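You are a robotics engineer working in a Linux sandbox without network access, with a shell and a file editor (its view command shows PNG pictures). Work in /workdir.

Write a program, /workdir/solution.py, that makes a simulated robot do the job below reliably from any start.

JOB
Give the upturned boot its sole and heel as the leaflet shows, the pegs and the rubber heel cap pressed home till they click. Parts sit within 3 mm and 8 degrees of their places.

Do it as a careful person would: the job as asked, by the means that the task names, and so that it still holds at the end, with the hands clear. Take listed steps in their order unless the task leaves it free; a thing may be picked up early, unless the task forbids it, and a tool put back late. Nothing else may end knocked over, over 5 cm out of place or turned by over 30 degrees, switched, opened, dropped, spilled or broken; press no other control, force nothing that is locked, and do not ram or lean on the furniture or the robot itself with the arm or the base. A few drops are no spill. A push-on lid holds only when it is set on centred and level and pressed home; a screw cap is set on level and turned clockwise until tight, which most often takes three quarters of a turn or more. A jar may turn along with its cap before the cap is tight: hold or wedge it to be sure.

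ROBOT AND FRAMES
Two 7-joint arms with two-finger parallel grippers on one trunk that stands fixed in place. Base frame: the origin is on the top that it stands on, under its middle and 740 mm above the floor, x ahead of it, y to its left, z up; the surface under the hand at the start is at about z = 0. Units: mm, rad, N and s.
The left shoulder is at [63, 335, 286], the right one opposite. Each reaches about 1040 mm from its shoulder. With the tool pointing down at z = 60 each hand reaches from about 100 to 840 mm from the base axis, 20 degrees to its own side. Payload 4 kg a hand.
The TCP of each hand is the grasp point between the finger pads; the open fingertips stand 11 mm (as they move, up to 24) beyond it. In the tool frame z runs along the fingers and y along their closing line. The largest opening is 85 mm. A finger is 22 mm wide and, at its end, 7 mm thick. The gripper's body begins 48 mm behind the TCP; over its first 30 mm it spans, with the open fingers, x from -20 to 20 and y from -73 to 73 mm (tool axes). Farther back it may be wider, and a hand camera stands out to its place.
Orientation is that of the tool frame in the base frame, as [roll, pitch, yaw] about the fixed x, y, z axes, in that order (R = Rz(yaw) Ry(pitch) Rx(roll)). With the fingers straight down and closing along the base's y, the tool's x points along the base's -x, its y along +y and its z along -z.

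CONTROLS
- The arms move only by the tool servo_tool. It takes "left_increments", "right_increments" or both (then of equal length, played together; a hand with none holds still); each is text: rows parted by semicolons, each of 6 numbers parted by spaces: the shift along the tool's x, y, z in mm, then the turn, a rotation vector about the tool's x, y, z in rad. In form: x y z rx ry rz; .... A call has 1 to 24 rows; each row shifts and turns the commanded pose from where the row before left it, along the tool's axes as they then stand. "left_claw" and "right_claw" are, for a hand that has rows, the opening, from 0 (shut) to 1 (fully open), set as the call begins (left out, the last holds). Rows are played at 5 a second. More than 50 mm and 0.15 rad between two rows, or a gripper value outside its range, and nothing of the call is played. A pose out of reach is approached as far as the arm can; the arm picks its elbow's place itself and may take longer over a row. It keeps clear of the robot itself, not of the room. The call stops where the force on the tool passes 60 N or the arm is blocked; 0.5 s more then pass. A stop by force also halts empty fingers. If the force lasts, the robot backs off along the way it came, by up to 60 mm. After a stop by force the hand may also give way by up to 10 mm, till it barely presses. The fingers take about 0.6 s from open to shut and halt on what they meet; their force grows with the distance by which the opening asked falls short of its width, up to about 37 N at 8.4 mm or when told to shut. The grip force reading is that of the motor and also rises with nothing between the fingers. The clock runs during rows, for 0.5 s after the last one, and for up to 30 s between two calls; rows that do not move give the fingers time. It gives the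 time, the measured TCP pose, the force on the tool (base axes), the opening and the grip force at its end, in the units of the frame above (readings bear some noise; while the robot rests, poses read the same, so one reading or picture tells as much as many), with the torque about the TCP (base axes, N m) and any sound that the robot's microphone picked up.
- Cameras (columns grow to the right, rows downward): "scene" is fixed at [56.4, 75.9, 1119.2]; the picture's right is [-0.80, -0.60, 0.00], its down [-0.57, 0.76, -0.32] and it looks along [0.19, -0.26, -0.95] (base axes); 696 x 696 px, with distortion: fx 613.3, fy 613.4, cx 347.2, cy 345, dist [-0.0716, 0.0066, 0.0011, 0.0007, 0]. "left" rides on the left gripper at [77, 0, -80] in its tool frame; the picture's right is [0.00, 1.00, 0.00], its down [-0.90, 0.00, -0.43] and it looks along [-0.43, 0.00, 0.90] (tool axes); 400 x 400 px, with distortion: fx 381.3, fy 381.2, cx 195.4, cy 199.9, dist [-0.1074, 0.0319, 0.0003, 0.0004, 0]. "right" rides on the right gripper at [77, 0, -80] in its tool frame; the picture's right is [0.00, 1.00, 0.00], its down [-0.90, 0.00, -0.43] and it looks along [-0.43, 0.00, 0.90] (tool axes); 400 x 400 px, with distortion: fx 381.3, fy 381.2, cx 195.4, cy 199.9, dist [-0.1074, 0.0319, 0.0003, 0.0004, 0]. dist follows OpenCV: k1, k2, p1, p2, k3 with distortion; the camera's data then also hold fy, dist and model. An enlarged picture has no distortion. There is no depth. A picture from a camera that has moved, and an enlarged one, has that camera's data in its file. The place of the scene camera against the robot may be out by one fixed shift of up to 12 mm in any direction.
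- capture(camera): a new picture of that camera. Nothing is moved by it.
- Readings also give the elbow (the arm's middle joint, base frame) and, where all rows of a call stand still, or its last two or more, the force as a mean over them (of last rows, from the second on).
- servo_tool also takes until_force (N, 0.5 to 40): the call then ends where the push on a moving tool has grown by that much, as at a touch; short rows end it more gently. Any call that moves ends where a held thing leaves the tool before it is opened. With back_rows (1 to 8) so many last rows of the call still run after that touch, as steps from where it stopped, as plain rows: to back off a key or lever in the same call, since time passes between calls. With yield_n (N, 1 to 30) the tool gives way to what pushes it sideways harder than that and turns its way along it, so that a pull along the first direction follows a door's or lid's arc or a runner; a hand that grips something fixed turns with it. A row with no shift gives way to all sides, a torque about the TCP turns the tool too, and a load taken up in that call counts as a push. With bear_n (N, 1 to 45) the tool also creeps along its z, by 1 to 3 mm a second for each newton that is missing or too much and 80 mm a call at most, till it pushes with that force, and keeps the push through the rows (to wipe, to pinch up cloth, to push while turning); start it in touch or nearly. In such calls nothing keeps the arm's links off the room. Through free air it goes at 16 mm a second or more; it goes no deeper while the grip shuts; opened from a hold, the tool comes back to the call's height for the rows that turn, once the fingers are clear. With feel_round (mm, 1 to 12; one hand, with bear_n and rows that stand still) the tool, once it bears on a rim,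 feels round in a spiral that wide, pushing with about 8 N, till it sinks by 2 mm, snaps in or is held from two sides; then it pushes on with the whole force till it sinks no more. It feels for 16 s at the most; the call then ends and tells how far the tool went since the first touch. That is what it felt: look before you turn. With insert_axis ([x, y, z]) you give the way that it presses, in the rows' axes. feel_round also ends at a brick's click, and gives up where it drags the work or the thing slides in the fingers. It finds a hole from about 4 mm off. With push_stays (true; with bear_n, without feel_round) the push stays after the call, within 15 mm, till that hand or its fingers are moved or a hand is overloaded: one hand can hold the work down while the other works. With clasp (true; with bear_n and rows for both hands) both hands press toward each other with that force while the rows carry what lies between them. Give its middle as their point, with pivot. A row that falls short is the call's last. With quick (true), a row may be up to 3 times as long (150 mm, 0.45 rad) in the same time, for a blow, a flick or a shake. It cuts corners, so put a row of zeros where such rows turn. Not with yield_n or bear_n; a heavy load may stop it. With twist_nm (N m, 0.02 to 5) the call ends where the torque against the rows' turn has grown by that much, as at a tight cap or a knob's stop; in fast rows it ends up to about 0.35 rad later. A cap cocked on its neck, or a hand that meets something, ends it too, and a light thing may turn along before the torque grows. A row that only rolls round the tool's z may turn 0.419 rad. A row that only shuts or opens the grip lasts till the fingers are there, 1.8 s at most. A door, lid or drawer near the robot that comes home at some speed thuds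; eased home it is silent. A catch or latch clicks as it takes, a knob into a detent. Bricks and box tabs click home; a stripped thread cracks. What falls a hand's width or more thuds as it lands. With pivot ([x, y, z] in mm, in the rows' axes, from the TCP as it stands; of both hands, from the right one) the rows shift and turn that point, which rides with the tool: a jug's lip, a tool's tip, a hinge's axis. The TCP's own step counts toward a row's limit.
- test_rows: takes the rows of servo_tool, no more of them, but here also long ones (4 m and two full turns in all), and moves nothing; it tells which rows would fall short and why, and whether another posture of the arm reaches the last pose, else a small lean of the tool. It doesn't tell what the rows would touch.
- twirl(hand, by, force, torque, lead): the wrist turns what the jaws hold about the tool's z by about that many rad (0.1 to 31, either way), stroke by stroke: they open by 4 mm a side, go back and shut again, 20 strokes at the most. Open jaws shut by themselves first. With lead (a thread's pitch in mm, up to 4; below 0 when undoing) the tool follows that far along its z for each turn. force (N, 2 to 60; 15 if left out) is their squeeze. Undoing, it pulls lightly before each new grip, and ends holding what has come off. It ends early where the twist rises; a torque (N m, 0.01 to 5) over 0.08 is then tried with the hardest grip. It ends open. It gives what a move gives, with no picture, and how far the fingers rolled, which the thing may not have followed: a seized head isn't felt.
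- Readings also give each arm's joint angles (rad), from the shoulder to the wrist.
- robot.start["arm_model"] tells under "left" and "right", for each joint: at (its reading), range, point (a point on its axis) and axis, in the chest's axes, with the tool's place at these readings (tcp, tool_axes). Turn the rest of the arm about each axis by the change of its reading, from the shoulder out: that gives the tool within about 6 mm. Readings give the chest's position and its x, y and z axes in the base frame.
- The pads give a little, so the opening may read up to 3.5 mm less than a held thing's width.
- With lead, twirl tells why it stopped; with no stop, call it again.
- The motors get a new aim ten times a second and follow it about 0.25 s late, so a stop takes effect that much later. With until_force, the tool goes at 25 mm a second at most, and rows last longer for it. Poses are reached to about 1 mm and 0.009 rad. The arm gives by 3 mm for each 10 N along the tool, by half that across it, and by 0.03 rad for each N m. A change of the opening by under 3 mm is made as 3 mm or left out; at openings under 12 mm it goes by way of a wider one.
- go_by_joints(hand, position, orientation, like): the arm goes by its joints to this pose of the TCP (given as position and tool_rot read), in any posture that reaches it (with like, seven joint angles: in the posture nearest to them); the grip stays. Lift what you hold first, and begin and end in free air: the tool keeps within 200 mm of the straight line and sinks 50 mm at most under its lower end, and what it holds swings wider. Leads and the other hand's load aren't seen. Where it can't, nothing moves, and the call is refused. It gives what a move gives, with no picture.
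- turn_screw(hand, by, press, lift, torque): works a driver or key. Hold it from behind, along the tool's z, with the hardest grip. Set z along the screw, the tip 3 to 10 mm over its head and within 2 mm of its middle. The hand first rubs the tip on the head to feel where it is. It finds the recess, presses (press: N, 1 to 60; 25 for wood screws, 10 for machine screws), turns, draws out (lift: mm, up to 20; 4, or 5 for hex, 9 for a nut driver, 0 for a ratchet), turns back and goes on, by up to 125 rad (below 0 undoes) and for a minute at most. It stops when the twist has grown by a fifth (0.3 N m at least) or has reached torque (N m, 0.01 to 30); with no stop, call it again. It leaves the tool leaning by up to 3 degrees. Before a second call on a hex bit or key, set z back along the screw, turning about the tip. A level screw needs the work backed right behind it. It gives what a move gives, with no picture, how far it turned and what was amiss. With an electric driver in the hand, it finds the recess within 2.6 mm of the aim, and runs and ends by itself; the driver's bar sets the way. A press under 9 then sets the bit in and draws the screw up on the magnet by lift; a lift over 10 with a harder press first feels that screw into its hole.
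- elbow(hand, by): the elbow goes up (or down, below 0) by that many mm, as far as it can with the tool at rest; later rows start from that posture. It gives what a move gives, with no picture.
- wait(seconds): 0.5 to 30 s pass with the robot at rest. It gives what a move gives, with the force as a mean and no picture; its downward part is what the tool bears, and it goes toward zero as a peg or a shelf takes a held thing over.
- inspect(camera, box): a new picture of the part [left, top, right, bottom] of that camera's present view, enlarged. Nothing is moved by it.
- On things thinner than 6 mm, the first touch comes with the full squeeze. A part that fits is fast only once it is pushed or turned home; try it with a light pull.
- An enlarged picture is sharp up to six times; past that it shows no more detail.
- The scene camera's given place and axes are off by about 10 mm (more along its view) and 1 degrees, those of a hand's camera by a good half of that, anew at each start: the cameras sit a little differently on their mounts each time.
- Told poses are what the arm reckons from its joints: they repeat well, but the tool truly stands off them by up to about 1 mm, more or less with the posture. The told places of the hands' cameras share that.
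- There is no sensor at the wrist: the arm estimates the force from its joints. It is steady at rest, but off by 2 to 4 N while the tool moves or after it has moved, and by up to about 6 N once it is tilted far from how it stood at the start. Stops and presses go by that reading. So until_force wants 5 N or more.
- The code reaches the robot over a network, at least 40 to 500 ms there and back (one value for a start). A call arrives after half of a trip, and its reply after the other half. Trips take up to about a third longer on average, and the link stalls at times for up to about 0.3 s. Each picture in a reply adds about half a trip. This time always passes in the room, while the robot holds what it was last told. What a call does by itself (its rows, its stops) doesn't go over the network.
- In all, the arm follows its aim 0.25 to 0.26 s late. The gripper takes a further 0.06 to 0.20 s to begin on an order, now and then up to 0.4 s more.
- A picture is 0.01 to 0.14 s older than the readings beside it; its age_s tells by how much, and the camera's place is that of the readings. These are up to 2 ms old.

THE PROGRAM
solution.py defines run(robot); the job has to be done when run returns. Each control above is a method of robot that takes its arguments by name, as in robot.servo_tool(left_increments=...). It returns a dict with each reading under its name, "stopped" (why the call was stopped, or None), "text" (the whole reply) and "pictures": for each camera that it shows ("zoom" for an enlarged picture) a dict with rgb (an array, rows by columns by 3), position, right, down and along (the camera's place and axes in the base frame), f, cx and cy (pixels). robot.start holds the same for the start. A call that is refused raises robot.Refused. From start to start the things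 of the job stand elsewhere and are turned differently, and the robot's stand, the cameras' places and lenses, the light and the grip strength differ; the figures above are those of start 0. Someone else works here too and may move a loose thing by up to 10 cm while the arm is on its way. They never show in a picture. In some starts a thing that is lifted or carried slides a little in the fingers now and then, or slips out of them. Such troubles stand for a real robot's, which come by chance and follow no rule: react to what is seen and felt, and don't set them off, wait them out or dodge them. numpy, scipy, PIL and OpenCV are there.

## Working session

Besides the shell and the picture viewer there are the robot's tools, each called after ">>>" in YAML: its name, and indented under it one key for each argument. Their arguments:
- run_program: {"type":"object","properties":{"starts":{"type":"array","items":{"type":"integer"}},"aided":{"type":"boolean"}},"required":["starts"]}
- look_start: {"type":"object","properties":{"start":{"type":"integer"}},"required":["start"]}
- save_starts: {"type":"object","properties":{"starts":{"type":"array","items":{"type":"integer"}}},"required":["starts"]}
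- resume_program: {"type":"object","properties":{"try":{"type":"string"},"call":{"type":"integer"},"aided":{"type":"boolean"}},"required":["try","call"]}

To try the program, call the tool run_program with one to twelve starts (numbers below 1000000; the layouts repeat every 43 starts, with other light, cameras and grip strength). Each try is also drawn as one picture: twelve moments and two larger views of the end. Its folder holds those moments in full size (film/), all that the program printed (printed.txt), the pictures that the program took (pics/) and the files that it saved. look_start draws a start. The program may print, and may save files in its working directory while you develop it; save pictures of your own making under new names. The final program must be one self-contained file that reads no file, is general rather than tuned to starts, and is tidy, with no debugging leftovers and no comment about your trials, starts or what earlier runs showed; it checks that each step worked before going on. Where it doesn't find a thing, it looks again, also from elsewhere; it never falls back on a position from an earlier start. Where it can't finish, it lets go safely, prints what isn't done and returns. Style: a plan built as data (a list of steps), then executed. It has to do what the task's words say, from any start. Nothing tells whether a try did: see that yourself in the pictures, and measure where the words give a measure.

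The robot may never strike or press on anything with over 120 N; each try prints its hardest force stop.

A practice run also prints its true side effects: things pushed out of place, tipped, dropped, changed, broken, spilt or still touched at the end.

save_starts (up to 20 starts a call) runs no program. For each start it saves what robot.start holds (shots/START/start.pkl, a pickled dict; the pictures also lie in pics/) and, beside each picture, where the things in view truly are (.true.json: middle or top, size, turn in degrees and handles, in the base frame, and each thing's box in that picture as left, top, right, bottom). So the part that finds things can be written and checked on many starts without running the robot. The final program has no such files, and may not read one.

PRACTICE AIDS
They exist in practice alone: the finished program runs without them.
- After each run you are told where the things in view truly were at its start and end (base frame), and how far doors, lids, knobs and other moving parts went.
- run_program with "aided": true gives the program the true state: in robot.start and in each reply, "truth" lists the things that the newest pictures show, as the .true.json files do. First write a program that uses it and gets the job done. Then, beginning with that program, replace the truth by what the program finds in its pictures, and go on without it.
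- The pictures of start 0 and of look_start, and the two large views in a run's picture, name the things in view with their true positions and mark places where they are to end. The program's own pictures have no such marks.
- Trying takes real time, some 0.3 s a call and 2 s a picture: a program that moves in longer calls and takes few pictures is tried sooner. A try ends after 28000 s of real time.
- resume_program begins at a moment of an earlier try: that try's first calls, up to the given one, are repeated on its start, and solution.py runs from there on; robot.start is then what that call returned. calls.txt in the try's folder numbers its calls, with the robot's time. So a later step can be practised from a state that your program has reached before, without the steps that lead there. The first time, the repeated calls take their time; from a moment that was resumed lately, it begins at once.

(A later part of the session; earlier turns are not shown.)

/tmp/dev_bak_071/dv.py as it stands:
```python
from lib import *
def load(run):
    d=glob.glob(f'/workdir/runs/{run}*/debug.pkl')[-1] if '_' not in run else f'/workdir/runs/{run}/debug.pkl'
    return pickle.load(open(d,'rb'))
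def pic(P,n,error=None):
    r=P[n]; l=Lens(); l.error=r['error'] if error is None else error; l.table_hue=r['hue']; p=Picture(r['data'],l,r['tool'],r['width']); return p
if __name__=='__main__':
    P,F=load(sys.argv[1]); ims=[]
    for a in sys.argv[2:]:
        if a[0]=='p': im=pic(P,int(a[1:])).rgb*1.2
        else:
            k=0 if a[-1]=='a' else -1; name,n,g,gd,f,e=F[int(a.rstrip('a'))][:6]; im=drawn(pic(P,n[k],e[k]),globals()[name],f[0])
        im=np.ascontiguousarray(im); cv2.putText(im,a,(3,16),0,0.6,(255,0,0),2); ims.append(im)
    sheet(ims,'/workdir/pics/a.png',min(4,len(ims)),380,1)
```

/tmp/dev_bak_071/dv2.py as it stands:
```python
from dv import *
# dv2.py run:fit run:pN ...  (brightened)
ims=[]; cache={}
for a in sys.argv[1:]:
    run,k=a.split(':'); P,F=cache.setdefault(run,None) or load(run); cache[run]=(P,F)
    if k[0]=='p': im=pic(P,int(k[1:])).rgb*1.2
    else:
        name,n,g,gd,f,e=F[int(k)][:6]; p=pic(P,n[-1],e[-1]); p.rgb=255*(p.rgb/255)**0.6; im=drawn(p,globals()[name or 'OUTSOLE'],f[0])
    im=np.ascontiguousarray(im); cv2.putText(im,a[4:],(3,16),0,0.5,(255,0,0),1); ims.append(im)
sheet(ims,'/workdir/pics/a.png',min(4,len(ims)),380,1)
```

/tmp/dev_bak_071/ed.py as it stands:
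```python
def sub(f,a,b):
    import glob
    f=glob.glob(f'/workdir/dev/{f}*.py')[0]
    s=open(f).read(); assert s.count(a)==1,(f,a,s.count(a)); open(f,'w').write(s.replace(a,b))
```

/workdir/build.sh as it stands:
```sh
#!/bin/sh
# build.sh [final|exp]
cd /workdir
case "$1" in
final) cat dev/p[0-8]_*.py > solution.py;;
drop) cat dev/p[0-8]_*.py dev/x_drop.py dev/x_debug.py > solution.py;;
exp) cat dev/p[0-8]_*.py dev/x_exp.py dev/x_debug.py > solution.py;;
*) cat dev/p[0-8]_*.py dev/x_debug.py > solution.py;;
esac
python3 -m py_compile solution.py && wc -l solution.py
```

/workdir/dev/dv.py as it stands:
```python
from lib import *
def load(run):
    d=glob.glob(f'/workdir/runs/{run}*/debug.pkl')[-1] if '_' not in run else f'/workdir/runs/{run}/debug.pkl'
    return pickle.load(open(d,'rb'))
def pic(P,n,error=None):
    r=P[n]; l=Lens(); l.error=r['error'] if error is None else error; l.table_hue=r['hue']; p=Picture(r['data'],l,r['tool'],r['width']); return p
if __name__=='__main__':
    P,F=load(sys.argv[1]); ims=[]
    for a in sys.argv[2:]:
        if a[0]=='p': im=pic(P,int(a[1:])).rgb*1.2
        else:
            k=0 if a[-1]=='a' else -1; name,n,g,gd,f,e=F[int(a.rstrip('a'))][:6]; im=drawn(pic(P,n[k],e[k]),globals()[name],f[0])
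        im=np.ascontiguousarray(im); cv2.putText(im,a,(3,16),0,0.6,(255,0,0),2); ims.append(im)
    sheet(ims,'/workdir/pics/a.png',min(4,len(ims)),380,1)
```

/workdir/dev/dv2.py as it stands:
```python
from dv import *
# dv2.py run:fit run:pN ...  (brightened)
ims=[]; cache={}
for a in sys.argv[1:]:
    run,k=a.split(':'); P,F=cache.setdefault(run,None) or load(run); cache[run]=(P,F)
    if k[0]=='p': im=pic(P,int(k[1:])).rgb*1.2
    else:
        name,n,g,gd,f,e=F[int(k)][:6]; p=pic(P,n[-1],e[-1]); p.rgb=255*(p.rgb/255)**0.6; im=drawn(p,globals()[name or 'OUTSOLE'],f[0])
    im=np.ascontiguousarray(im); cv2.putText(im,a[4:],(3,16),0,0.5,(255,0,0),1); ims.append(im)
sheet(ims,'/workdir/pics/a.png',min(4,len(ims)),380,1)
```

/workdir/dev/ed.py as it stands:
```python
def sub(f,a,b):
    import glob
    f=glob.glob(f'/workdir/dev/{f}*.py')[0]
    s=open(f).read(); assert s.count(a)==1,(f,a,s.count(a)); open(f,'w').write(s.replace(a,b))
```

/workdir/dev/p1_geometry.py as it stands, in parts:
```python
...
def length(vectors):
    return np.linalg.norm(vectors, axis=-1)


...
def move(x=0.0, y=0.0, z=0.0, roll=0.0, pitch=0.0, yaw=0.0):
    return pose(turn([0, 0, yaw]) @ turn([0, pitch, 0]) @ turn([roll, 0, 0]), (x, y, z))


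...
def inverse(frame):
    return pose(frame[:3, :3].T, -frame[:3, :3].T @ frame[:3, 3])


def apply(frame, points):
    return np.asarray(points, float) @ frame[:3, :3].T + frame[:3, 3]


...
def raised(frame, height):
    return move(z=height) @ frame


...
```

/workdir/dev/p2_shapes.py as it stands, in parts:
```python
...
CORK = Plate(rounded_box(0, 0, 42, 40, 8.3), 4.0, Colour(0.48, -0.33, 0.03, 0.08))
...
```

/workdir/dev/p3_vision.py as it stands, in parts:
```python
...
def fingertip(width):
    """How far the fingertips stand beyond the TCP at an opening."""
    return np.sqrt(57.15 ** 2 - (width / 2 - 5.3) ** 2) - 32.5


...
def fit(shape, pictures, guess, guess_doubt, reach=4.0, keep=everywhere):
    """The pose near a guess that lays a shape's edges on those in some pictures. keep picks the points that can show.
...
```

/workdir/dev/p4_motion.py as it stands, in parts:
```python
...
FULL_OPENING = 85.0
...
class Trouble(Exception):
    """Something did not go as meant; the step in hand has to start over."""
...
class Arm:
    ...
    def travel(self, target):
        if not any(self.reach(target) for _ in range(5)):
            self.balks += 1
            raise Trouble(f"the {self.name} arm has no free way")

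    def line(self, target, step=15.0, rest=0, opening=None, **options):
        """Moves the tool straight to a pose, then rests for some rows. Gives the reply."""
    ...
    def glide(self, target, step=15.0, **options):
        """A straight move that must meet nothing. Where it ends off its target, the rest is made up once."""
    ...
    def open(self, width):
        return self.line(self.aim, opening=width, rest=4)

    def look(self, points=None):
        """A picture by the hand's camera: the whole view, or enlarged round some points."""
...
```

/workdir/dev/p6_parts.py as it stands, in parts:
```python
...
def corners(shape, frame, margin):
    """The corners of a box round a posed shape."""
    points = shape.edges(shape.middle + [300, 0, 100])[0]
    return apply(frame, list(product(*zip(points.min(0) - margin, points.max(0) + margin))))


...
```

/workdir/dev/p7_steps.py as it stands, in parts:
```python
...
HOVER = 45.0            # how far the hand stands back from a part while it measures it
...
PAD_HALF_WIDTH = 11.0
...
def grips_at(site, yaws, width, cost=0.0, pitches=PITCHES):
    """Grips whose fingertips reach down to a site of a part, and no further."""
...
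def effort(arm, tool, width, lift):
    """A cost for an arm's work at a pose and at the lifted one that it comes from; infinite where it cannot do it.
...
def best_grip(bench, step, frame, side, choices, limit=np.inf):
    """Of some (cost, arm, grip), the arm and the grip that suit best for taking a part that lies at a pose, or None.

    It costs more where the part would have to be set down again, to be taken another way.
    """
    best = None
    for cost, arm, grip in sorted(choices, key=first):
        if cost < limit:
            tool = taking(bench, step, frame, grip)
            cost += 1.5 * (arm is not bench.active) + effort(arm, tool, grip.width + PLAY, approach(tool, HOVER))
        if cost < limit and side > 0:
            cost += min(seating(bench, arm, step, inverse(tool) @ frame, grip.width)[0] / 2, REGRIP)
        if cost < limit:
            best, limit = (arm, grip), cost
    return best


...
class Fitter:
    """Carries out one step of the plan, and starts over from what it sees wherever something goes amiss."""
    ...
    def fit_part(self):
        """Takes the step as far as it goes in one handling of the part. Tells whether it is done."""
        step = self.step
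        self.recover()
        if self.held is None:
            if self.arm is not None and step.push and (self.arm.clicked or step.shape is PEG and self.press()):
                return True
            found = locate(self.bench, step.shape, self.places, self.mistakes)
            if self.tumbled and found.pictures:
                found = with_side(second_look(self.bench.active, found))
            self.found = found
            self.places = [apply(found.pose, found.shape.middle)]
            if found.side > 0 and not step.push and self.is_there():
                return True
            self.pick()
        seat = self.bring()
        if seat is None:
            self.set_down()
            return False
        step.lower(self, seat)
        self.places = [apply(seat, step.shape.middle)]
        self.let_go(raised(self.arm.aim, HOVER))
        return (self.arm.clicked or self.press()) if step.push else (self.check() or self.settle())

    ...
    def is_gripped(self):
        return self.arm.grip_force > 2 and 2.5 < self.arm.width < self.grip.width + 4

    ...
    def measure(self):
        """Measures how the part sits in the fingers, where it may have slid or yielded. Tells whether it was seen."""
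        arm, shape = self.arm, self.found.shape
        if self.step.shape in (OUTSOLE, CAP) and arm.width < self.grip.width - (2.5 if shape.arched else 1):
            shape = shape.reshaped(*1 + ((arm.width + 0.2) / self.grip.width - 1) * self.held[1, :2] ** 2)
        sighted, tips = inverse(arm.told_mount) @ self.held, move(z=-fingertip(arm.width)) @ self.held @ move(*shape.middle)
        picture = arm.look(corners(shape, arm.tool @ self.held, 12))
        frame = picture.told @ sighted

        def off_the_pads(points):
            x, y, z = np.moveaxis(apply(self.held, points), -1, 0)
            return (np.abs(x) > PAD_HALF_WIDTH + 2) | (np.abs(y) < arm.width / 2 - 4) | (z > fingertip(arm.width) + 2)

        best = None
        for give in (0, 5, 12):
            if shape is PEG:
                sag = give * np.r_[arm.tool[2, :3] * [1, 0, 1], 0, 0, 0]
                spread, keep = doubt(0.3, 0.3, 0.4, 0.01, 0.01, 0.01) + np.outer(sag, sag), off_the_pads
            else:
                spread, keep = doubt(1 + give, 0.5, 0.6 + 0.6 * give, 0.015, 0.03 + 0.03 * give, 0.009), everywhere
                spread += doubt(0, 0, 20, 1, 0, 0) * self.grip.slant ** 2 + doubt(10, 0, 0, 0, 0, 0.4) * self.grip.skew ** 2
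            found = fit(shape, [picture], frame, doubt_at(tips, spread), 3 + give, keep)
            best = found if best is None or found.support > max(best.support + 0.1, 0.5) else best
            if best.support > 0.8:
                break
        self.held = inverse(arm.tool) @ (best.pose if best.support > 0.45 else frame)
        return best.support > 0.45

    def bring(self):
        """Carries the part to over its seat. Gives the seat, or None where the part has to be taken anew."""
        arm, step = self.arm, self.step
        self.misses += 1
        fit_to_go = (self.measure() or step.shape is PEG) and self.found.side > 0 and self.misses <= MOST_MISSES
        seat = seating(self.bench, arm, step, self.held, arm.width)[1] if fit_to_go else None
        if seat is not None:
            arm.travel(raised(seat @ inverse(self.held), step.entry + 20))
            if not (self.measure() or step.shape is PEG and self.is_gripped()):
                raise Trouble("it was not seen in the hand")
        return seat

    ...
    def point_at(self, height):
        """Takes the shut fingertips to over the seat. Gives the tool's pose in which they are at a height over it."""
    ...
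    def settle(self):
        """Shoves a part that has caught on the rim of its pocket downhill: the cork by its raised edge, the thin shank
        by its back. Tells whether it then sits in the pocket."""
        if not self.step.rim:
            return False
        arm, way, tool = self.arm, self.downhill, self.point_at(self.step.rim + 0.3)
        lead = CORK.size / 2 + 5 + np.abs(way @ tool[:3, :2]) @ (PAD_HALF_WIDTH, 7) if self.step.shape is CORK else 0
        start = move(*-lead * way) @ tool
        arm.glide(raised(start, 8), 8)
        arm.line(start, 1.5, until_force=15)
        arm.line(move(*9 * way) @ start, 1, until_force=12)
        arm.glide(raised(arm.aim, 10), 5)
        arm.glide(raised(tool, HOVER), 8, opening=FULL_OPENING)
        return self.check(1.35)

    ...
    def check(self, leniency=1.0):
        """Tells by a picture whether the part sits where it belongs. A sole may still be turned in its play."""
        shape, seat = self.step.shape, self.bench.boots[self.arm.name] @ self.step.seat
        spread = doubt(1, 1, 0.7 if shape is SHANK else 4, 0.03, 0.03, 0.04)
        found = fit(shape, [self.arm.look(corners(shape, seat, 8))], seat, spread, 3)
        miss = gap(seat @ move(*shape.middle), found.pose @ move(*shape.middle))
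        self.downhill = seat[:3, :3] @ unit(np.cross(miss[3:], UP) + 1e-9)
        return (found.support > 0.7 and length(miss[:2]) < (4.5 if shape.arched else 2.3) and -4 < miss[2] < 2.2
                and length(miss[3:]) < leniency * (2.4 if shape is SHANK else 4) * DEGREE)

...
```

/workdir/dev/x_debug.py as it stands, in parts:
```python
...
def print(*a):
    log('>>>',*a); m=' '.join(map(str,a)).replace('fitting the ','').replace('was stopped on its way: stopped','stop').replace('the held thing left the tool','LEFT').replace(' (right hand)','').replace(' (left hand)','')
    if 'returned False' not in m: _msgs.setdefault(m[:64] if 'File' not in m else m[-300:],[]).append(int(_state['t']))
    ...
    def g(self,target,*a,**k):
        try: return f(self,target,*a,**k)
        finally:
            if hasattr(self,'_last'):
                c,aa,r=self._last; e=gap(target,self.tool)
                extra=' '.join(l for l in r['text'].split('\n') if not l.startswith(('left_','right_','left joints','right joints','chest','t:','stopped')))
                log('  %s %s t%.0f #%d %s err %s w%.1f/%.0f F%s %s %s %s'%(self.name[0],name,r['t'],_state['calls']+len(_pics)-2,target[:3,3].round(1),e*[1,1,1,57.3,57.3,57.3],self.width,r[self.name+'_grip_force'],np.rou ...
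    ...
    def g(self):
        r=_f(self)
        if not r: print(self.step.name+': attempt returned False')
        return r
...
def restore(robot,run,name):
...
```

```bash
cd /workdir/dev; cat > /tmp/e1.py <<'EOF'
from ed import *
sub('p7','''        best = None
        for give in (0, 5, 12):''','''        def between_pads(frame):
            x, _, z = apply(inverse(arm.tool) @ frame, shape.inner).T
            return np.any((np.abs(x) < PAD_HALF_WIDTH) & (z < fingertip(arm.width) - 0.5))

        best = None
        for give in (0, 5, 12):''')
sub('p7','''            best = found if best is None or found.support > max(best.support + 0.1, 0.5) else best
''','''            if best is None or found.support > max(best.support + 0.1, 0.5) and between_pads(found.pose):
                best = found
''')
sub('p7','''        arm, step = self.arm, self.step
        self.misses += 1
''','''        arm, step = self.arm, self.step
        if not self.is_gripped():
            raise Trouble("it has slipped out")
        self.misses += 1
''')
sub('p7','''            if self.arm is not None and step.push and (self.arm.clicked or''','''            if self.misses and step.push and (self.arm.clicked or''')
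EOF
PYTHONPATH=.:$PYTHONPATH python3 /tmp/e1.py; cd ..; cat > dev/x_exp.py <<'EOF'


def pinch(self):
    arm, way = self.arm, self.downhill
    seat = self.bench.boots[arm.name] @ self.step.seat
    along = way @ seat[:3, 0]
    site = seat @ move(-12 * along, 0, self.step.rim)
    tools = [g.tool for g in grips_at(site, (0, 180), 12, pitches=(0,))]
    tool = min(tools, key=lambda t: effort(arm, t, 21, raised(t, HOVER)))
    arm.travel(raised(tool, HOVER))
    arm.glide(raised(tool, 8), 8, opening=24)
    arm.line(raised(tool, -1), 1.5, until_force=15)
    arm.open(0)
    arm.line(move(*7 * along * seat[:3, 0]) @ arm.aim, 1, until_force=12)
    arm.open(24)
    arm.glide(raised(tool, HOVER), 8)
    return self.check(1.35)


def experiment(robot):
    b,plan=restore(robot,RUN,'steel shank')
    for a in b.arms.values(): a.aim=a.tool
    f=Fitter(b,plan[0]); f.arm=min(b.arms.values(),key=lambda a:length(a.tool[:3,3]-b.room.boot[:3,3]))
    b.room.shoulders=np.array(b.room.shoulders)
    print(f.check(), pinch(f))
RUN='115_start248'
EOF
./build.sh exp
```

```text
2155 solution.py
```

>>> resume_program:
  try: "115_start248"
  call: 138

```text
start 248: the program ran to its end; ended at 367 s after 12 calls; force stops 0; side effects: none; picture: runs/116_start248/film.png
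truly, at the start (base frame, mm): leather midsole middle [195.0, 142.0, 9.0], turned -131.0 degrees; rubber outsole middle [-137.0, 183.0, 18.0], turned 46.0 degrees; brown heel lift middle [494.0, -118.0, 19.0], turned -51.0 degrees; cream heel lift middle [387.0, 14.0, 19.0], turned -51.0 degrees; red heel lift middle [441.0, -53.0, 19.0], turned -51.0 degrees; steel shank middle [310.0, -50.0, 19.0], turned -51.0 degrees; cork filler middle [364.0, -116.0, 19.0], turned -51.0 degrees; beech peg middle [139.0, -99.0, 21.0], turned -44.0 degrees; beech peg middle [168.0, -127.0, 21.0], turned -44.0 degrees; beech peg middle [197.0, -155.0, 21.0], turned -44.0 degrees; rubber heel cap middle [416.0, -182.0, 21.0], turned -51.0 degrees; heel board middle [399.0, -87.0, 9.0], turned -51.0 degrees
truly, at the end (base frame, mm): leather midsole middle [195.0, 142.0, 9.0], turned -131.0 degrees; rubber outsole middle [-137.0, 183.0, 18.0], turned 46.0 degrees; brown heel lift middle [494.0, -118.0, 19.0], turned -51.0 degrees; cream heel lift middle [387.0, 14.0, 19.0], turned -51.0 degrees; red heel lift middle [441.0, -53.0, 19.0], turned -51.0 degrees; steel shank middle [115.0, 50.0, 149.0], turned -45.0 degrees; cork filler middle [364.0, -116.0, 19.0], turned -51.0 degrees; beech peg middle [71.0, 77.0, 152.0], turned -45.0 degrees; beech peg middle [88.0, 94.0, 152.0], turned 1.0 degrees; rubber heel cap middle [416.0, -182.0, 21.0], turned -51.0 degrees; peg block middle [169.0, -126.0, 8.0], turned -44.0 degrees; sole board middle [-123.0, 192.0, 14.0], turned -28.0 degrees; leaflet middle [263.0, 358.0, 133.0], turned -44.0 degrees; heel board middle [399.0, -87.0, 9.0], turned -51.0 degrees
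False False @365
```

```bash
cd /workdir; sed -E 's/head pan.*//' runs/116_start248/log.txt | cut -c1-170
```

```text
STEP steel shank call 8
   fit0 SHANK p[8] (114.16 50.12 140.44 | -0.54 -15.05 -43.86) sup 1.00 moved [ 2.4  -0.29 -0.93 -0.31 -5.28  1.01]
  l reach t352 #10 [117.2  47.5 218.2] err [-0.24 -0.14  0.02  0.06  0.03  0.16] w20.8/0 F[ 0.  1. -0.]   
  l line t354 #11 [117.2  47.5 181.2] err [-0.43  0.    0.29  0.06 -0.09  0.16] w23.9/0 F[0. 1. 0.] {'opening': 24.0}  
  l line t356 #12 [117.2  47.5 172.2] err [-0.39  0.   -1.63  0.01  0.14  0.16] w23.9/0 F[-0.  3.  6.] {'until_force': 15.0}  
  l line t358 #13 [117.2  47.5 172.2] err [-0.51  0.36 -2.97 -0.12  0.43  0.16] w4.7/29 F[-3.  2.  9.] {'opening': 0.0}  
  l line t360 #14 [112.3  52.4 171. ] err [ 5.98  0.28 -4.68 -0.52  0.71  0.17] w0.0/22 F[-2.  2.  4.] {'until_force': 12.0} stopped in row 4 (left hand): the force on th
  l line t363 #15 [116.5  48.2 172. ] err [-0.26  0.14 -4.83 -0.52  0.71  0.17] w23.9/0 F[-0.  0. -2.] {'opening': 24.0}  
  l line t365 #16 [117.2  47.5 218.2] err [-0.07  0.   -4.32 -0.52  0.83  0.17] w23.9/0 F[-0.  1. -1.]   
  l line t366 #17 [117.2  47.5 218.2] err [-0.08  0.64  0.35 -0.08 -0.15  0.28] w23.9/0 F[-0.  1. -1.]   
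   fit1 SHANK p[9] (114.32 50.48 140.94 | 0.00 -10.20 -45.08) sup 0.86 moved [ 2.47  0.07 -0.41 -0.03 -0.43 -0.15]
>>> False False
```

```bash
cd /workdir/dev; python3 dv2.py 116_start248:0 116_start248:p8 116_start248:1 116_start248:p9
```

```text
(no output)
```

View /workdir/pics/a.png

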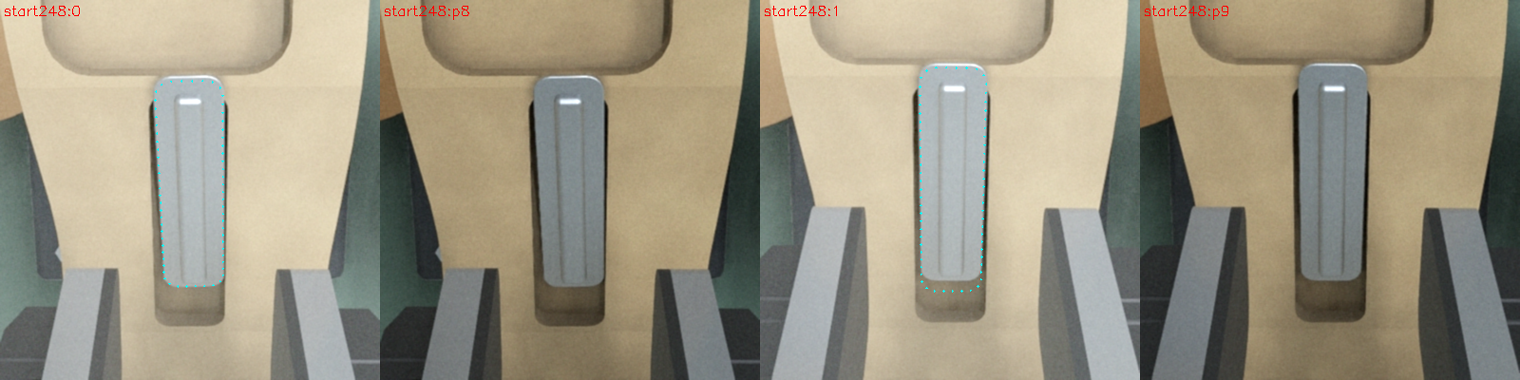

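```bash
cd /workdir; grep "#14[2-5] \|#15[5-8] " runs/115_start248/log.txt | sed -E 's/head pan.*//' | cut -c1-170; cat > dev/x_exp.py <<'EOF'


def pinch(self, lead=15, sink=0, dist=9):
    arm, way, tool = self.arm, self.downhill, self.point_at(self.step.rim + 0.3)
    start = move(*-lead * way) @ tool
    arm.glide(raised(start, 8), 8)
    arm.line(raised(start,-sink), 1.5, until_force=15)
    arm.line(move(*dist * way) @ raised(start,-sink), 1, until_force=12)
    arm.glide(raised(arm.aim, 10), 5)
    arm.glide(raised(tool, HOVER), 8, opening=FULL_OPENING)
    return self.check(1.35)


def experiment(robot):
    b,plan=restore(robot,RUN,'steel shank')
    for a in b.arms.values(): a.aim=a.tool
    f=Fitter(b,plan[0]); f.arm=min(b.arms.values(),key=lambda a:length(a.tool[:3,3]-b.room.boot[:3,3]))
    b.room.shoulders=np.array(b.room.shoulders)
    print(f.check(), pinch(f))
RUN='115_start248'
EOF
./build.sh exp
```

```text
  l line t353 #142 [108.8  55.9 179.2] err [ 0.15  0.27 -0.1  -0.02  0.2  -0.08] w0.0/25 F[-1.  1.  1.]   
  l line t355 #143 [108.8  55.9 171.2] err [ 0.69  0.26 -2.44 -0.12  0.43 -0.19] w0.0/22 F[-1.  4.  7.] {'until_force': 15.0}  
  l line t357 #144 [102.8  62.4 169.7] err [ 1.28  0.29 -1.96 -0.    0.31 -0.19] w0.0/22 F[ 1. -0.  4.] {'until_force': 12.0}  
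  l line t359 #145 [102.8  62.4 179.7] err [-0.1  -0.12  0.24 -0.    0.03 -0.19] w0.0/25 F[-1.  0. -1.]   
  l line t373 #155 [108.8  55.9 179.2] err [-0.05 -0.01  0.18  0.22 -0.15 -0.2 ] w0.0/25 F[-1.  0. -0.]   
  l line t375 #156 [108.8  55.9 171.2] err [ 1.06  0.61 -2.48  0.11  0.14 -0.2 ] w0.0/22 F[-1.  2.  8.] {'until_force': 15.0}  
  l line t378 #157 [102.5  62.1 169.7] err [ 1.79  0.3  -1.97 -0.    0.14 -0.2 ] w0.0/22 F[0. 1. 6.] {'until_force': 12.0}  
  l line t379 #158 [102.5  62.1 179.7] err [ 0.   -0.32 -0.35  0.11 -0.15 -0.2 ] w0.0/25 F[-0.  1. -0.]   
2149 solution.py
```

>>> resume_program:
  try: "115_start248"
  call: 138

```text
start 248: the program ran to its end; ended at 365 s after 11 calls; force stops 0; side effects: none; picture: runs/117_start248/film.png
truly, at the start (base frame, mm): leather midsole middle [195.0, 142.0, 9.0], turned -131.0 degrees; rubber outsole middle [-137.0, 183.0, 18.0], turned 46.0 degrees; brown heel lift middle [494.0, -118.0, 19.0], turned -51.0 degrees; cream heel lift middle [387.0, 14.0, 19.0], turned -51.0 degrees; red heel lift middle [441.0, -53.0, 19.0], turned -51.0 degrees; steel shank middle [310.0, -50.0, 19.0], turned -51.0 degrees; cork filler middle [364.0, -116.0, 19.0], turned -51.0 degrees; beech peg middle [139.0, -99.0, 21.0], turned -44.0 degrees; beech peg middle [168.0, -127.0, 21.0], turned -44.0 degrees; beech peg middle [197.0, -155.0, 21.0], turned -44.0 degrees; rubber heel cap middle [416.0, -182.0, 21.0], turned -51.0 degrees; heel board middle [399.0, -87.0, 9.0], turned -51.0 degrees
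truly, at the end (base frame, mm): leather midsole middle [195.0, 142.0, 9.0], turned -131.0 degrees; rubber outsole middle [-137.0, 183.0, 18.0], turned 46.0 degrees; brown heel lift middle [494.0, -118.0, 19.0], turned -51.0 degrees; cream heel lift middle [387.0, 14.0, 19.0], turned -51.0 degrees; red heel lift middle [441.0, -53.0, 19.0], turned -51.0 degrees; steel shank middle [114.0, 52.0, 148.0], turned -45.0 degrees; cork filler middle [364.0, -116.0, 19.0], turned -51.0 degrees; beech peg middle [71.0, 77.0, 152.0], turned -45.0 degrees; beech peg middle [88.0, 94.0, 152.0], turned 1.0 degrees; beech peg middle [65.0, 101.0, 152.0], turned -18.0 degrees; rubber heel cap middle [416.0, -182.0, 21.0], turned -51.0 degrees; peg block middle [169.0, -126.0, 8.0], turned -44.0 degrees; sole board middle [-123.0, 192.0, 14.0], turned -28.0 degrees; leaflet middle [263.0, 358.0, 133.0], turned -44.0 degrees; heel board middle [399.0, -87.0, 9.0], turned -51.0 degrees
False False @363
```

```bash
cd /workdir; sed -E 's/head pan.*//' runs/117_start248/log.txt | cut -c1-170
```

```text
STEP steel shank call 8
   fit0 SHANK p[8] (114.16 50.12 140.45 | -0.49 -15.05 -43.86) sup 1.00 moved [ 2.4  -0.29 -0.93 -0.26 -5.28  1.02]
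  l reach t352 #10 [108.8  55.9 216.2] err [ 0.35  0.06 -0.06 -0.19 -0.09 -0.12] w20.8/0 F[ 0.  0. -0.]   
  l line t354 #11 [108.8  55.9 185.2] err [-0.2   0.27 -0.56  0.26  0.03 -0.01] w0.0/26 F[ 1.  1. -0.] {'opening': 0.0}  
  l line t356 #12 [118.7  44.9 181.7] err [ 0.06 -0.52 -0.37  0.28  0.03 -0.12] w0.0/26 F[-1.  2. -0.]   
  l line t358 #13 [118.7  44.9 173.7] err [ 1.11 -0.25 -3.95  0.32  0.31 -0.01] w0.0/22 F[-2.  4. 11.] {'until_force': 15.0}  
  l line t361 #14 [112.8  51.5 172.2] err [ 2.4   1.16 -3.34 -0.31  0.54 -0.07] w0.0/22 F[0. 0. 7.] {'until_force': 12.0}  
  l line t362 #15 [112.8  51.5 182.2] err [-0.08  0.48 -0.63 -0.13  0.03 -0.12] w0.0/26 F[-1.  2. -1.]   
  l line t364 #16 [108.8  55.9 216.2] err [ 0.19  0.62  0.11 -0.21  0.14 -0.01] w85.3/0 F[ 0.  0. -1.] {'opening': 85.0}  
   fit1 SHANK p[9] (113.91 51.27 140.67 | 0.01 -14.91 -44.59) sup 1.00 moved [ 1.46  0.34 -0.54  0.08 -5.14  0.33]
>>> False False
```

```bash
cd /workdir; sed -i 's/print(f.check(), pinch(f))/print(f.check(), pinch(f,19,0,19))/' dev/x_exp.py; ./build.sh exp
```

```text
2149 solution.py
```

>>> resume_program:
  try: "115_start248"
  call: 138

```text
start 248: the program ran to its end; ended at 367 s after 11 calls; force stops 0; side effects: none; picture: runs/118_start248/film.png
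truly, at the start (base frame, mm): leather midsole middle [195.0, 142.0, 9.0], turned -131.0 degrees; rubber outsole middle [-137.0, 183.0, 18.0], turned 46.0 degrees; brown heel lift middle [494.0, -118.0, 19.0], turned -51.0 degrees; cream heel lift middle [387.0, 14.0, 19.0], turned -51.0 degrees; red heel lift middle [441.0, -53.0, 19.0], turned -51.0 degrees; steel shank middle [310.0, -50.0, 19.0], turned -51.0 degrees; cork filler middle [364.0, -116.0, 19.0], turned -51.0 degrees; beech peg middle [139.0, -99.0, 21.0], turned -44.0 degrees; beech peg middle [168.0, -127.0, 21.0], turned -44.0 degrees; beech peg middle [197.0, -155.0, 21.0], turned -44.0 degrees; rubber heel cap middle [416.0, -182.0, 21.0], turned -51.0 degrees; heel board middle [399.0, -87.0, 9.0], turned -51.0 degrees
truly, at the end (base frame, mm): leather midsole middle [195.0, 142.0, 9.0], turned -131.0 degrees; rubber outsole middle [-137.0, 183.0, 18.0], turned 46.0 degrees; brown heel lift middle [494.0, -118.0, 19.0], turned -51.0 degrees; cream heel lift middle [387.0, 14.0, 19.0], turned -51.0 degrees; red heel lift middle [441.0, -53.0, 19.0], turned -51.0 degrees; steel shank middle [114.0, 51.0, 148.0], turned -44.0 degrees; cork filler middle [364.0, -116.0, 19.0], turned -51.0 degrees; beech peg middle [71.0, 77.0, 152.0], turned -45.0 degrees; beech peg middle [88.0, 94.0, 152.0], turned 1.0 degrees; beech peg middle [65.0, 101.0, 152.0], turned -18.0 degrees; rubber heel cap middle [416.0, -182.0, 21.0], turned -51.0 degrees; peg block middle [169.0, -126.0, 8.0], turned -44.0 degrees; sole board middle [-123.0, 192.0, 14.0], turned -28.0 degrees; leaflet middle [263.0, 358.0, 133.0], turned -44.0 degrees; heel board middle [399.0, -87.0, 9.0], turned -51.0 degrees
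False False @365
```

```bash
cd /workdir; sed -E 's/head pan.*//' runs/118_start248/log.txt | cut -c1-170
```

```text
STEP steel shank call 8
   fit0 SHANK p[8] (114.16 50.12 140.45 | -0.49 -15.05 -43.86) sup 1.00 moved [ 2.4  -0.29 -0.93 -0.26 -5.28  1.02]
  l reach t352 #10 [108.8  55.9 216.2] err [ 0.13 -0.08 -0.4  -0.19 -0.09 -0.12] w20.8/0 F[ 0.  0. -0.]   
  l line t354 #11 [108.8  55.9 185.2] err [-0.09  0.49  0.07  0.26  0.03 -0.01] w0.0/26 F[ 1.  1. -0.] {'opening': 0.0}  
  l line t356 #12 [121.4  42.  182.4] err [-0.24 -0.35  0.27  0.28  0.03 -0.12] w0.0/26 F[-1.  2.  0.]   
  l line t358 #13 [121.4  42.  174.4] err [ 1.06 -0.08 -3.97  0.32  0.31 -0.01] w0.0/22 F[ 0.  4. 10.] {'until_force': 15.0}  
  l line t363 #14 [108.8  55.9 171.2] err [ 1.92  1.38 -2.84 -0.14  0.31 -0.07] w0.0/22 F[-1. -0.  5.] {'until_force': 12.0}  
  l line t364 #15 [108.8  55.9 181.2] err [ 0.05  0.62  0.09 -0.   -0.09 -0.12] w0.0/26 F[-1.  1. -1.]   
  l line t366 #16 [108.8  55.9 216.2] err [-0.28  0.77 -0.48 -0.08  0.03 -0.01] w85.3/0 F[-0.  1. -2.] {'opening': 85.0}  
   fit1 SHANK p[9] (113.55 50.66 140.64 | -0.32 -14.33 -44.28) sup 1.00 moved [ 1.64 -0.34 -0.6  -0.18 -4.56  0.62]
>>> False False
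```

```bash
cd /workdir; grep -n "def settle" -A18 dev/p7_steps.py | head -5; cd dev; cat > /tmp/e1.py <<'EOF'
from ed import *
sub('p7','''        """Shoves a part that has caught on the rim of its pocket downhill: the cork by its raised edge, the thin shank
        by its back. Tells whether it then sits in the pocket."""''','''        """Shoves a part that has caught on the rim of its pocket downhill: by its raised end or, where the pegs leave no
        room for that, by its back. Tells whether it then sits in the pocket."""''')
sub('p7','''        lead = CORK.size / 2 + 5 + np.abs(way @ tool[:3, :2]) @ (PAD_HALF_WIDTH, 7) if self.step.shape is CORK else 0
        start = move(*-lead * way) @ tool
''','''        by_end = self.step.shape is CORK or way @ self.bench.room.boot[:3, 0] < -0.7
        lead = self.step.shape.size / 2 + 5 + np.abs(way @ tool[:3, :2]) @ (PAD_HALF_WIDTH, 7)
        start = move(*-by_end * lead * way) @ tool
'''.replace('-by_end * lead * way','-lead * by_end * way'))
sub('p7','''        found = fit(shape, [self.arm.look(corners(shape, seat, 8))], seat, spread, 3)
''','''        pictures, starts = [self.arm.look(corners(shape, seat, 8))], (0, 4, -4) if self.step.rim else (0,)
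        fits = {x: fit(shape, pictures, seat @ move(x, 0, abs(x) / 2), spread, 3) for x in starts}
        found = fits[max(starts, key=lambda x: fits[x].support - 0.05 * bool(x))]
''')
EOF
PYTHONPATH=.:$PYTHONPATH python3 /tmp/e1.py; cd ..; cat > dev/x_exp.py <<'EOF'


def experiment(robot):
    b,plan=restore(robot,RUN,'steel shank')
    for a in b.arms.values(): a.aim=a.tool
    f=Fitter(b,plan[0]); f.arm=min(b.arms.values(),key=lambda a:length(a.tool[:3,3]-b.room.boot[:3,3]))
    b.room.shoulders=np.array(b.room.shoulders)
    print(f.check(), f.settle())
RUN='115_start248'
EOF
./build.sh exp
```

```text
536:    def settle(self):
537-        """Shoves a part that has caught on the rim of its pocket downhill: the cork by its raised edge, the thin shank
538-        by its back. Tells whether it then sits in the pocket."""
539-        if not self.step.rim:
540-            return False
2141 solution.py
```

>>> resume_program:
  try: "115_start248"
  call: 138

```text
start 248: the program ran to its end; ended at 366 s after 11 calls; force stops 0; side effects: none; picture: runs/119_start248/film.png
truly, at the start (base frame, mm): leather midsole middle [195.0, 142.0, 9.0], turned -131.0 degrees; rubber outsole middle [-137.0, 183.0, 18.0], turned 46.0 degrees; brown heel lift middle [494.0, -118.0, 19.0], turned -51.0 degrees; cream heel lift middle [387.0, 14.0, 19.0], turned -51.0 degrees; red heel lift middle [441.0, -53.0, 19.0], turned -51.0 degrees; steel shank middle [310.0, -50.0, 19.0], turned -51.0 degrees; cork filler middle [364.0, -116.0, 19.0], turned -51.0 degrees; beech peg middle [139.0, -99.0, 21.0], turned -44.0 degrees; beech peg middle [168.0, -127.0, 21.0], turned -44.0 degrees; beech peg middle [197.0, -155.0, 21.0], turned -44.0 degrees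; rubber heel cap middle [416.0, -182.0, 21.0], turned -51.0 degrees; heel board middle [399.0, -87.0, 9.0], turned -51.0 degrees
truly, at the end (base frame, mm): leather midsole middle [195.0, 142.0, 9.0], turned -131.0 degrees; rubber outsole middle [-137.0, 183.0, 18.0], turned 46.0 degrees; brown heel lift middle [494.0, -118.0, 19.0], turned -51.0 degrees; cream heel lift middle [387.0, 14.0, 19.0], turned -51.0 degrees; red heel lift middle [441.0, -53.0, 19.0], turned -51.0 degrees; steel shank middle [112.0, 53.0, 145.0], turned -45.0 degrees; cork filler middle [364.0, -116.0, 19.0], turned -51.0 degrees; beech peg middle [71.0, 77.0, 152.0], turned -45.0 degrees; beech peg middle [88.0, 94.0, 152.0], turned 1.0 degrees; beech peg middle [65.0, 101.0, 152.0], turned -18.0 degrees; rubber heel cap middle [416.0, -182.0, 21.0], turned -51.0 degrees; peg block middle [169.0, -126.0, 8.0], turned -44.0 degrees; sole board middle [-123.0, 192.0, 14.0], turned -28.0 degrees; leaflet middle [263.0, 358.0, 133.0], turned -44.0 degrees; heel board middle [399.0, -87.0, 9.0], turned -51.0 degrees
steel shank: settle True @365 | False True @365
```

```bash
cd /workdir; sed -E 's/head pan.*//' runs/119_start248/log.txt | cut -c1-170; sed -i "s/^RUN=.*/RUN='108_start291'/" dev/x_exp.py; ./build.sh exp
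```

```text
STEP steel shank call 8
   fit0 SHANK p[8] (114.16 50.12 140.45 | -0.49 -15.05 -43.86) sup 1.00 moved [ 2.4  -0.29 -0.93 -0.26 -5.28  1.02]
   fit1 SHANK p[8] (115.39 48.92 143.32 | -0.46 -14.55 -43.91) sup 1.00 moved [ 0.59 -0.28 -0.38 -0.25 -4.79  0.97]
   fit2 SHANK p[8] (110.06 54.03 142.34 | -0.20 -7.22 -43.73) sup 0.68 moved [ 1.34 -0.42 -0.09 -0.03  2.55  1.18]
  l reach t352 #10 [108.8  55.9 216.2] err [-0.13  0.34  0.26 -0.   -0.09 -0.12] w20.8/0 F[ 0.  0. -0.]   
  l line t355 #11 [108.8  55.9 185.2] err [ 0.2  -0.08  0.02 -0.   -0.09 -0.12] w0.0/26 F[ 1.  1. -1.] {'opening': 0.0}  
  l line t357 #12 [136.1  25.8 186.2] err [ 0.9  -0.16  0.43  0.01 -0.15 -0.24] w0.0/26 F[-2.  2. -1.]   
  l line t359 #13 [136.1  25.8 178.2] err [ 0.33  0.63  0.03 -0.   -0.09 -0.12] w0.0/26 F[-1.  1. -1.] {'until_force': 15.0}  
  l line t362 #14 [130.2  32.3 176.6] err [ 0.49  0.77 -0.38 -0.12  0.03 -0.12] w0.0/26 F[1. 0. 3.] {'until_force': 12.0}  
  l line t363 #15 [130.2  32.3 186.6] err [ 0.2   1.13  0.08 -0.07 -0.09 -0.12] w0.0/26 F[-1.  1. -2.]   
  l line t365 #16 [108.8  55.9 216.2] err [ 0.09  0.41 -0.61 -0.11  0.14 -0.24] w85.3/0 F[ 0.  1. -1.] {'opening': 85.0}  
   fit3 SHANK p[9] (112.49 52.33 140.92 | 0.21 -9.87 -45.05) sup 1.00 moved [-0.09  0.08  0.01  0.19 -0.1  -0.12]
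   fit4 SHANK p[9] (113.16 51.70 143.60 | 0.16 -10.99 -45.02) sup 1.00 moved [-2.76  0.11  0.5   0.14 -1.22 -0.09]
   fit5 SHANK p[9] (109.74 55.10 141.96 | -0.06 -11.39 -45.04) sup 0.80 moved [ 0.19  0.11 -0.3  -0.08 -1.62 -0.11]
>>> steel shank: settle True
>>> False True
2141 solution.py
```

>>> resume_program:
  try: "108_start291"
  call: 119

```text
start 291: the program ran to its end; ended at 273 s after 11 calls; force stops 0; side effects: none; picture: runs/120_start291/film.png
truly, at the start (base frame, mm): leather midsole middle [195.0, 142.0, 9.0], turned -131.0 degrees; rubber outsole middle [-137.0, 183.0, 18.0], turned 46.0 degrees; brown heel lift middle [494.0, -118.0, 19.0], turned -51.0 degrees; cream heel lift middle [387.0, 14.0, 19.0], turned -51.0 degrees; red heel lift middle [441.0, -53.0, 19.0], turned -51.0 degrees; steel shank middle [310.0, -50.0, 19.0], turned -51.0 degrees; cork filler middle [364.0, -116.0, 19.0], turned -51.0 degrees; beech peg middle [197.0, -155.0, 21.0], turned -44.0 degrees; rubber heel cap middle [416.0, -182.0, 21.0], turned -51.0 degrees; heel board middle [399.0, -87.0, 9.0], turned -51.0 degrees; leaflet middle [263.0, 358.0, 133.0], turned -44.0 degrees; peg block middle [168.0, -127.0, 8.0], turned -44.0 degrees
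truly, at the end (base frame, mm): leather midsole middle [195.0, 142.0, 9.0], turned -131.0 degrees; rubber outsole middle [-137.0, 183.0, 18.0], turned 46.0 degrees; brown heel lift middle [494.0, -118.0, 19.0], turned -51.0 degrees; cream heel lift middle [387.0, 14.0, 19.0], turned -51.0 degrees; red heel lift middle [441.0, -53.0, 19.0], turned -51.0 degrees; steel shank middle [111.0, 54.0, 145.0], turned -45.0 degrees; cork filler middle [364.0, -116.0, 19.0], turned -51.0 degrees; beech peg middle [71.0, 77.0, 152.0], turned -45.0 degrees; beech peg middle [88.0, 94.0, 152.0], turned 13.0 degrees; beech peg middle [64.0, 101.0, 152.0], turned -31.0 degrees; rubber heel cap middle [416.0, -182.0, 21.0], turned -51.0 degrees; peg block middle [167.0, -127.0, 8.0], turned -44.0 degrees; sole board middle [-123.0, 192.0, 14.0], turned -28.0 degrees; leaflet middle [263.0, 358.0, 133.0], turned -44.0 degrees; heel board middle [399.0, -87.0, 9.0], turned -51.0 degrees
steel shank: settle True @273 | False True @273
```

```bash
cd /workdir; sed -E 's/head pan.*//' runs/120_start291/log.txt | cut -c1-170
```

```text
STEP steel shank call 8
   fit0 SHANK p[8] (111.48 52.72 141.51 | 0.22 -13.22 -45.48) sup 1.00 moved [-0.16 -0.1   0.11  0.11 -3.45 -0.52]
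   fit1 SHANK p[8] (112.12 51.93 144.32 | 0.13 -14.30 -45.50) sup 1.00 moved [-2.71 -0.21  0.7   0.01 -4.53 -0.54]
   fit2 SHANK p[8] (108.13 55.99 142.75 | 0.11 -12.97 -45.46) sup 0.77 moved [-0.55 -0.15  0.12  0.01 -3.2  -0.51]
  l reach t262 #10 [107.9  56.4 216.7] err [ 0.1   0.24  0.6   0.07  0.14 -0.12] w20.9/0 F[-2.  2. -2.]   
  l line t264 #11 [107.9  56.4 185.7] err [-0.32 -0.12  0.12  0.07  0.14 -0.12] w0.0/32 F[-0.  2. -2.] {'opening': 0.0}  
  l line t266 #12 [137.6  28.7 186.7] err [ 0.32 -0.79 -0.07  0.07  0.03 -0.12] w0.0/32 F[ 1.  0. -0.]   
  l line t268 #13 [137.6  28.7 178.7] err [ 0.55 -0.3  -0.14  0.07  0.14 -0.12] w0.0/32 F[1. 1. 1.] {'until_force': 15.0}  
  l line t270 #14 [131.1  34.7 177.1] err [ 0.57 -0.74 -0.57  0.07  0.14 -0.12] w0.0/31 F[1. 0. 1.] {'until_force': 12.0}  
  l line t271 #15 [131.1  34.7 187.1] err [ 0.33 -1.02 -0.81  0.07  0.14 -0.12] w0.0/31 F[-1. -1.  1.]   
  l line t273 #16 [107.9  56.4 216.7] err [ 0.19 -0.54  0.51 -0.06  0.31 -0.12] w84.8/0 F[ 1. -1. -1.] {'opening': 85.0}  
   fit3 SHANK p[9] (110.80 53.37 141.53 | 0.10 -9.07 -44.74) sup 1.00 moved [-0.97 -0.12  0.29  0.13  0.7   0.2 ]
   fit4 SHANK p[9] (111.37 52.69 144.14 | 0.09 -10.29 -44.79) sup 1.00 moved [-3.7  -0.2   0.71  0.12 -0.52  0.15]
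   fit5 SHANK p[9] (110.69 53.44 142.25 | 0.04 -10.67 -44.79) sup 1.00 moved [ 2.98 -0.15 -0.99  0.06 -0.9   0.15]
>>> steel shank: settle True
>>> False True
```

```bash
cd /workdir; ls; ls dev; wc -l dev/p*.py; cat build.sh
```

```text
__pycache__
build.sh
dev
log.txt
pics
runs
shots
solution.py
start0
tmp_montage.py
base0.py
boot17.pkl
colstat.py
dv.py
dv2.py
ed.py
fit1.py
fit2.py
fit3.py
fit4.py
fix17.npy
fix17left.npy
fix17right.npy
handview.py
holes17.npy
holes17left.npy
holes17right.npy
k0.py
kin1.py
kin2.py
lf.sh
lg.sh
lib.py
mont.py
off.py
old1
ortho_scene.py
p1_geometry.py
p2_shapes.py
p3_vision.py
p4_motion.py
p5_job.py
p6_parts.py
p7_steps.py
p8_run.py
ref.py
refit.py
replay.py
sl.sh
t.py
t1.py
t2.py
t3.py
t33.py
t33b.py
t4.py
t5.py
t6.py
t7.py
t8.py
t_blk.py
truth.py
v0.py
vd.py
which
x_debug.py
x_drop.py
x_exp.py
   101 dev/p1_geometry.py
   139 dev/p2_shapes.py
   284 dev/p3_vision.py
   411 dev/p4_motion.py
   153 dev/p5_job.py
   176 dev/p6_parts.py
   689 dev/p7_steps.py
    54 dev/p8_run.py
  2007 total
#!/bin/sh
# build.sh [final|exp]
cd /workdir
case "$1" in
final) cat dev/p[0-8]_*.py > solution.py;;
drop) cat dev/p[0-8]_*.py dev/x_drop.py dev/x_debug.py > solution.py;;
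exp) cat dev/p[0-8]_*.py dev/x_exp.py dev/x_debug.py > solution.py;;
*) cat dev/p[0-8]_*.py dev/x_debug.py > solution.py;;
esac
python3 -m py_compile solution.py && wc -l solution.py
```

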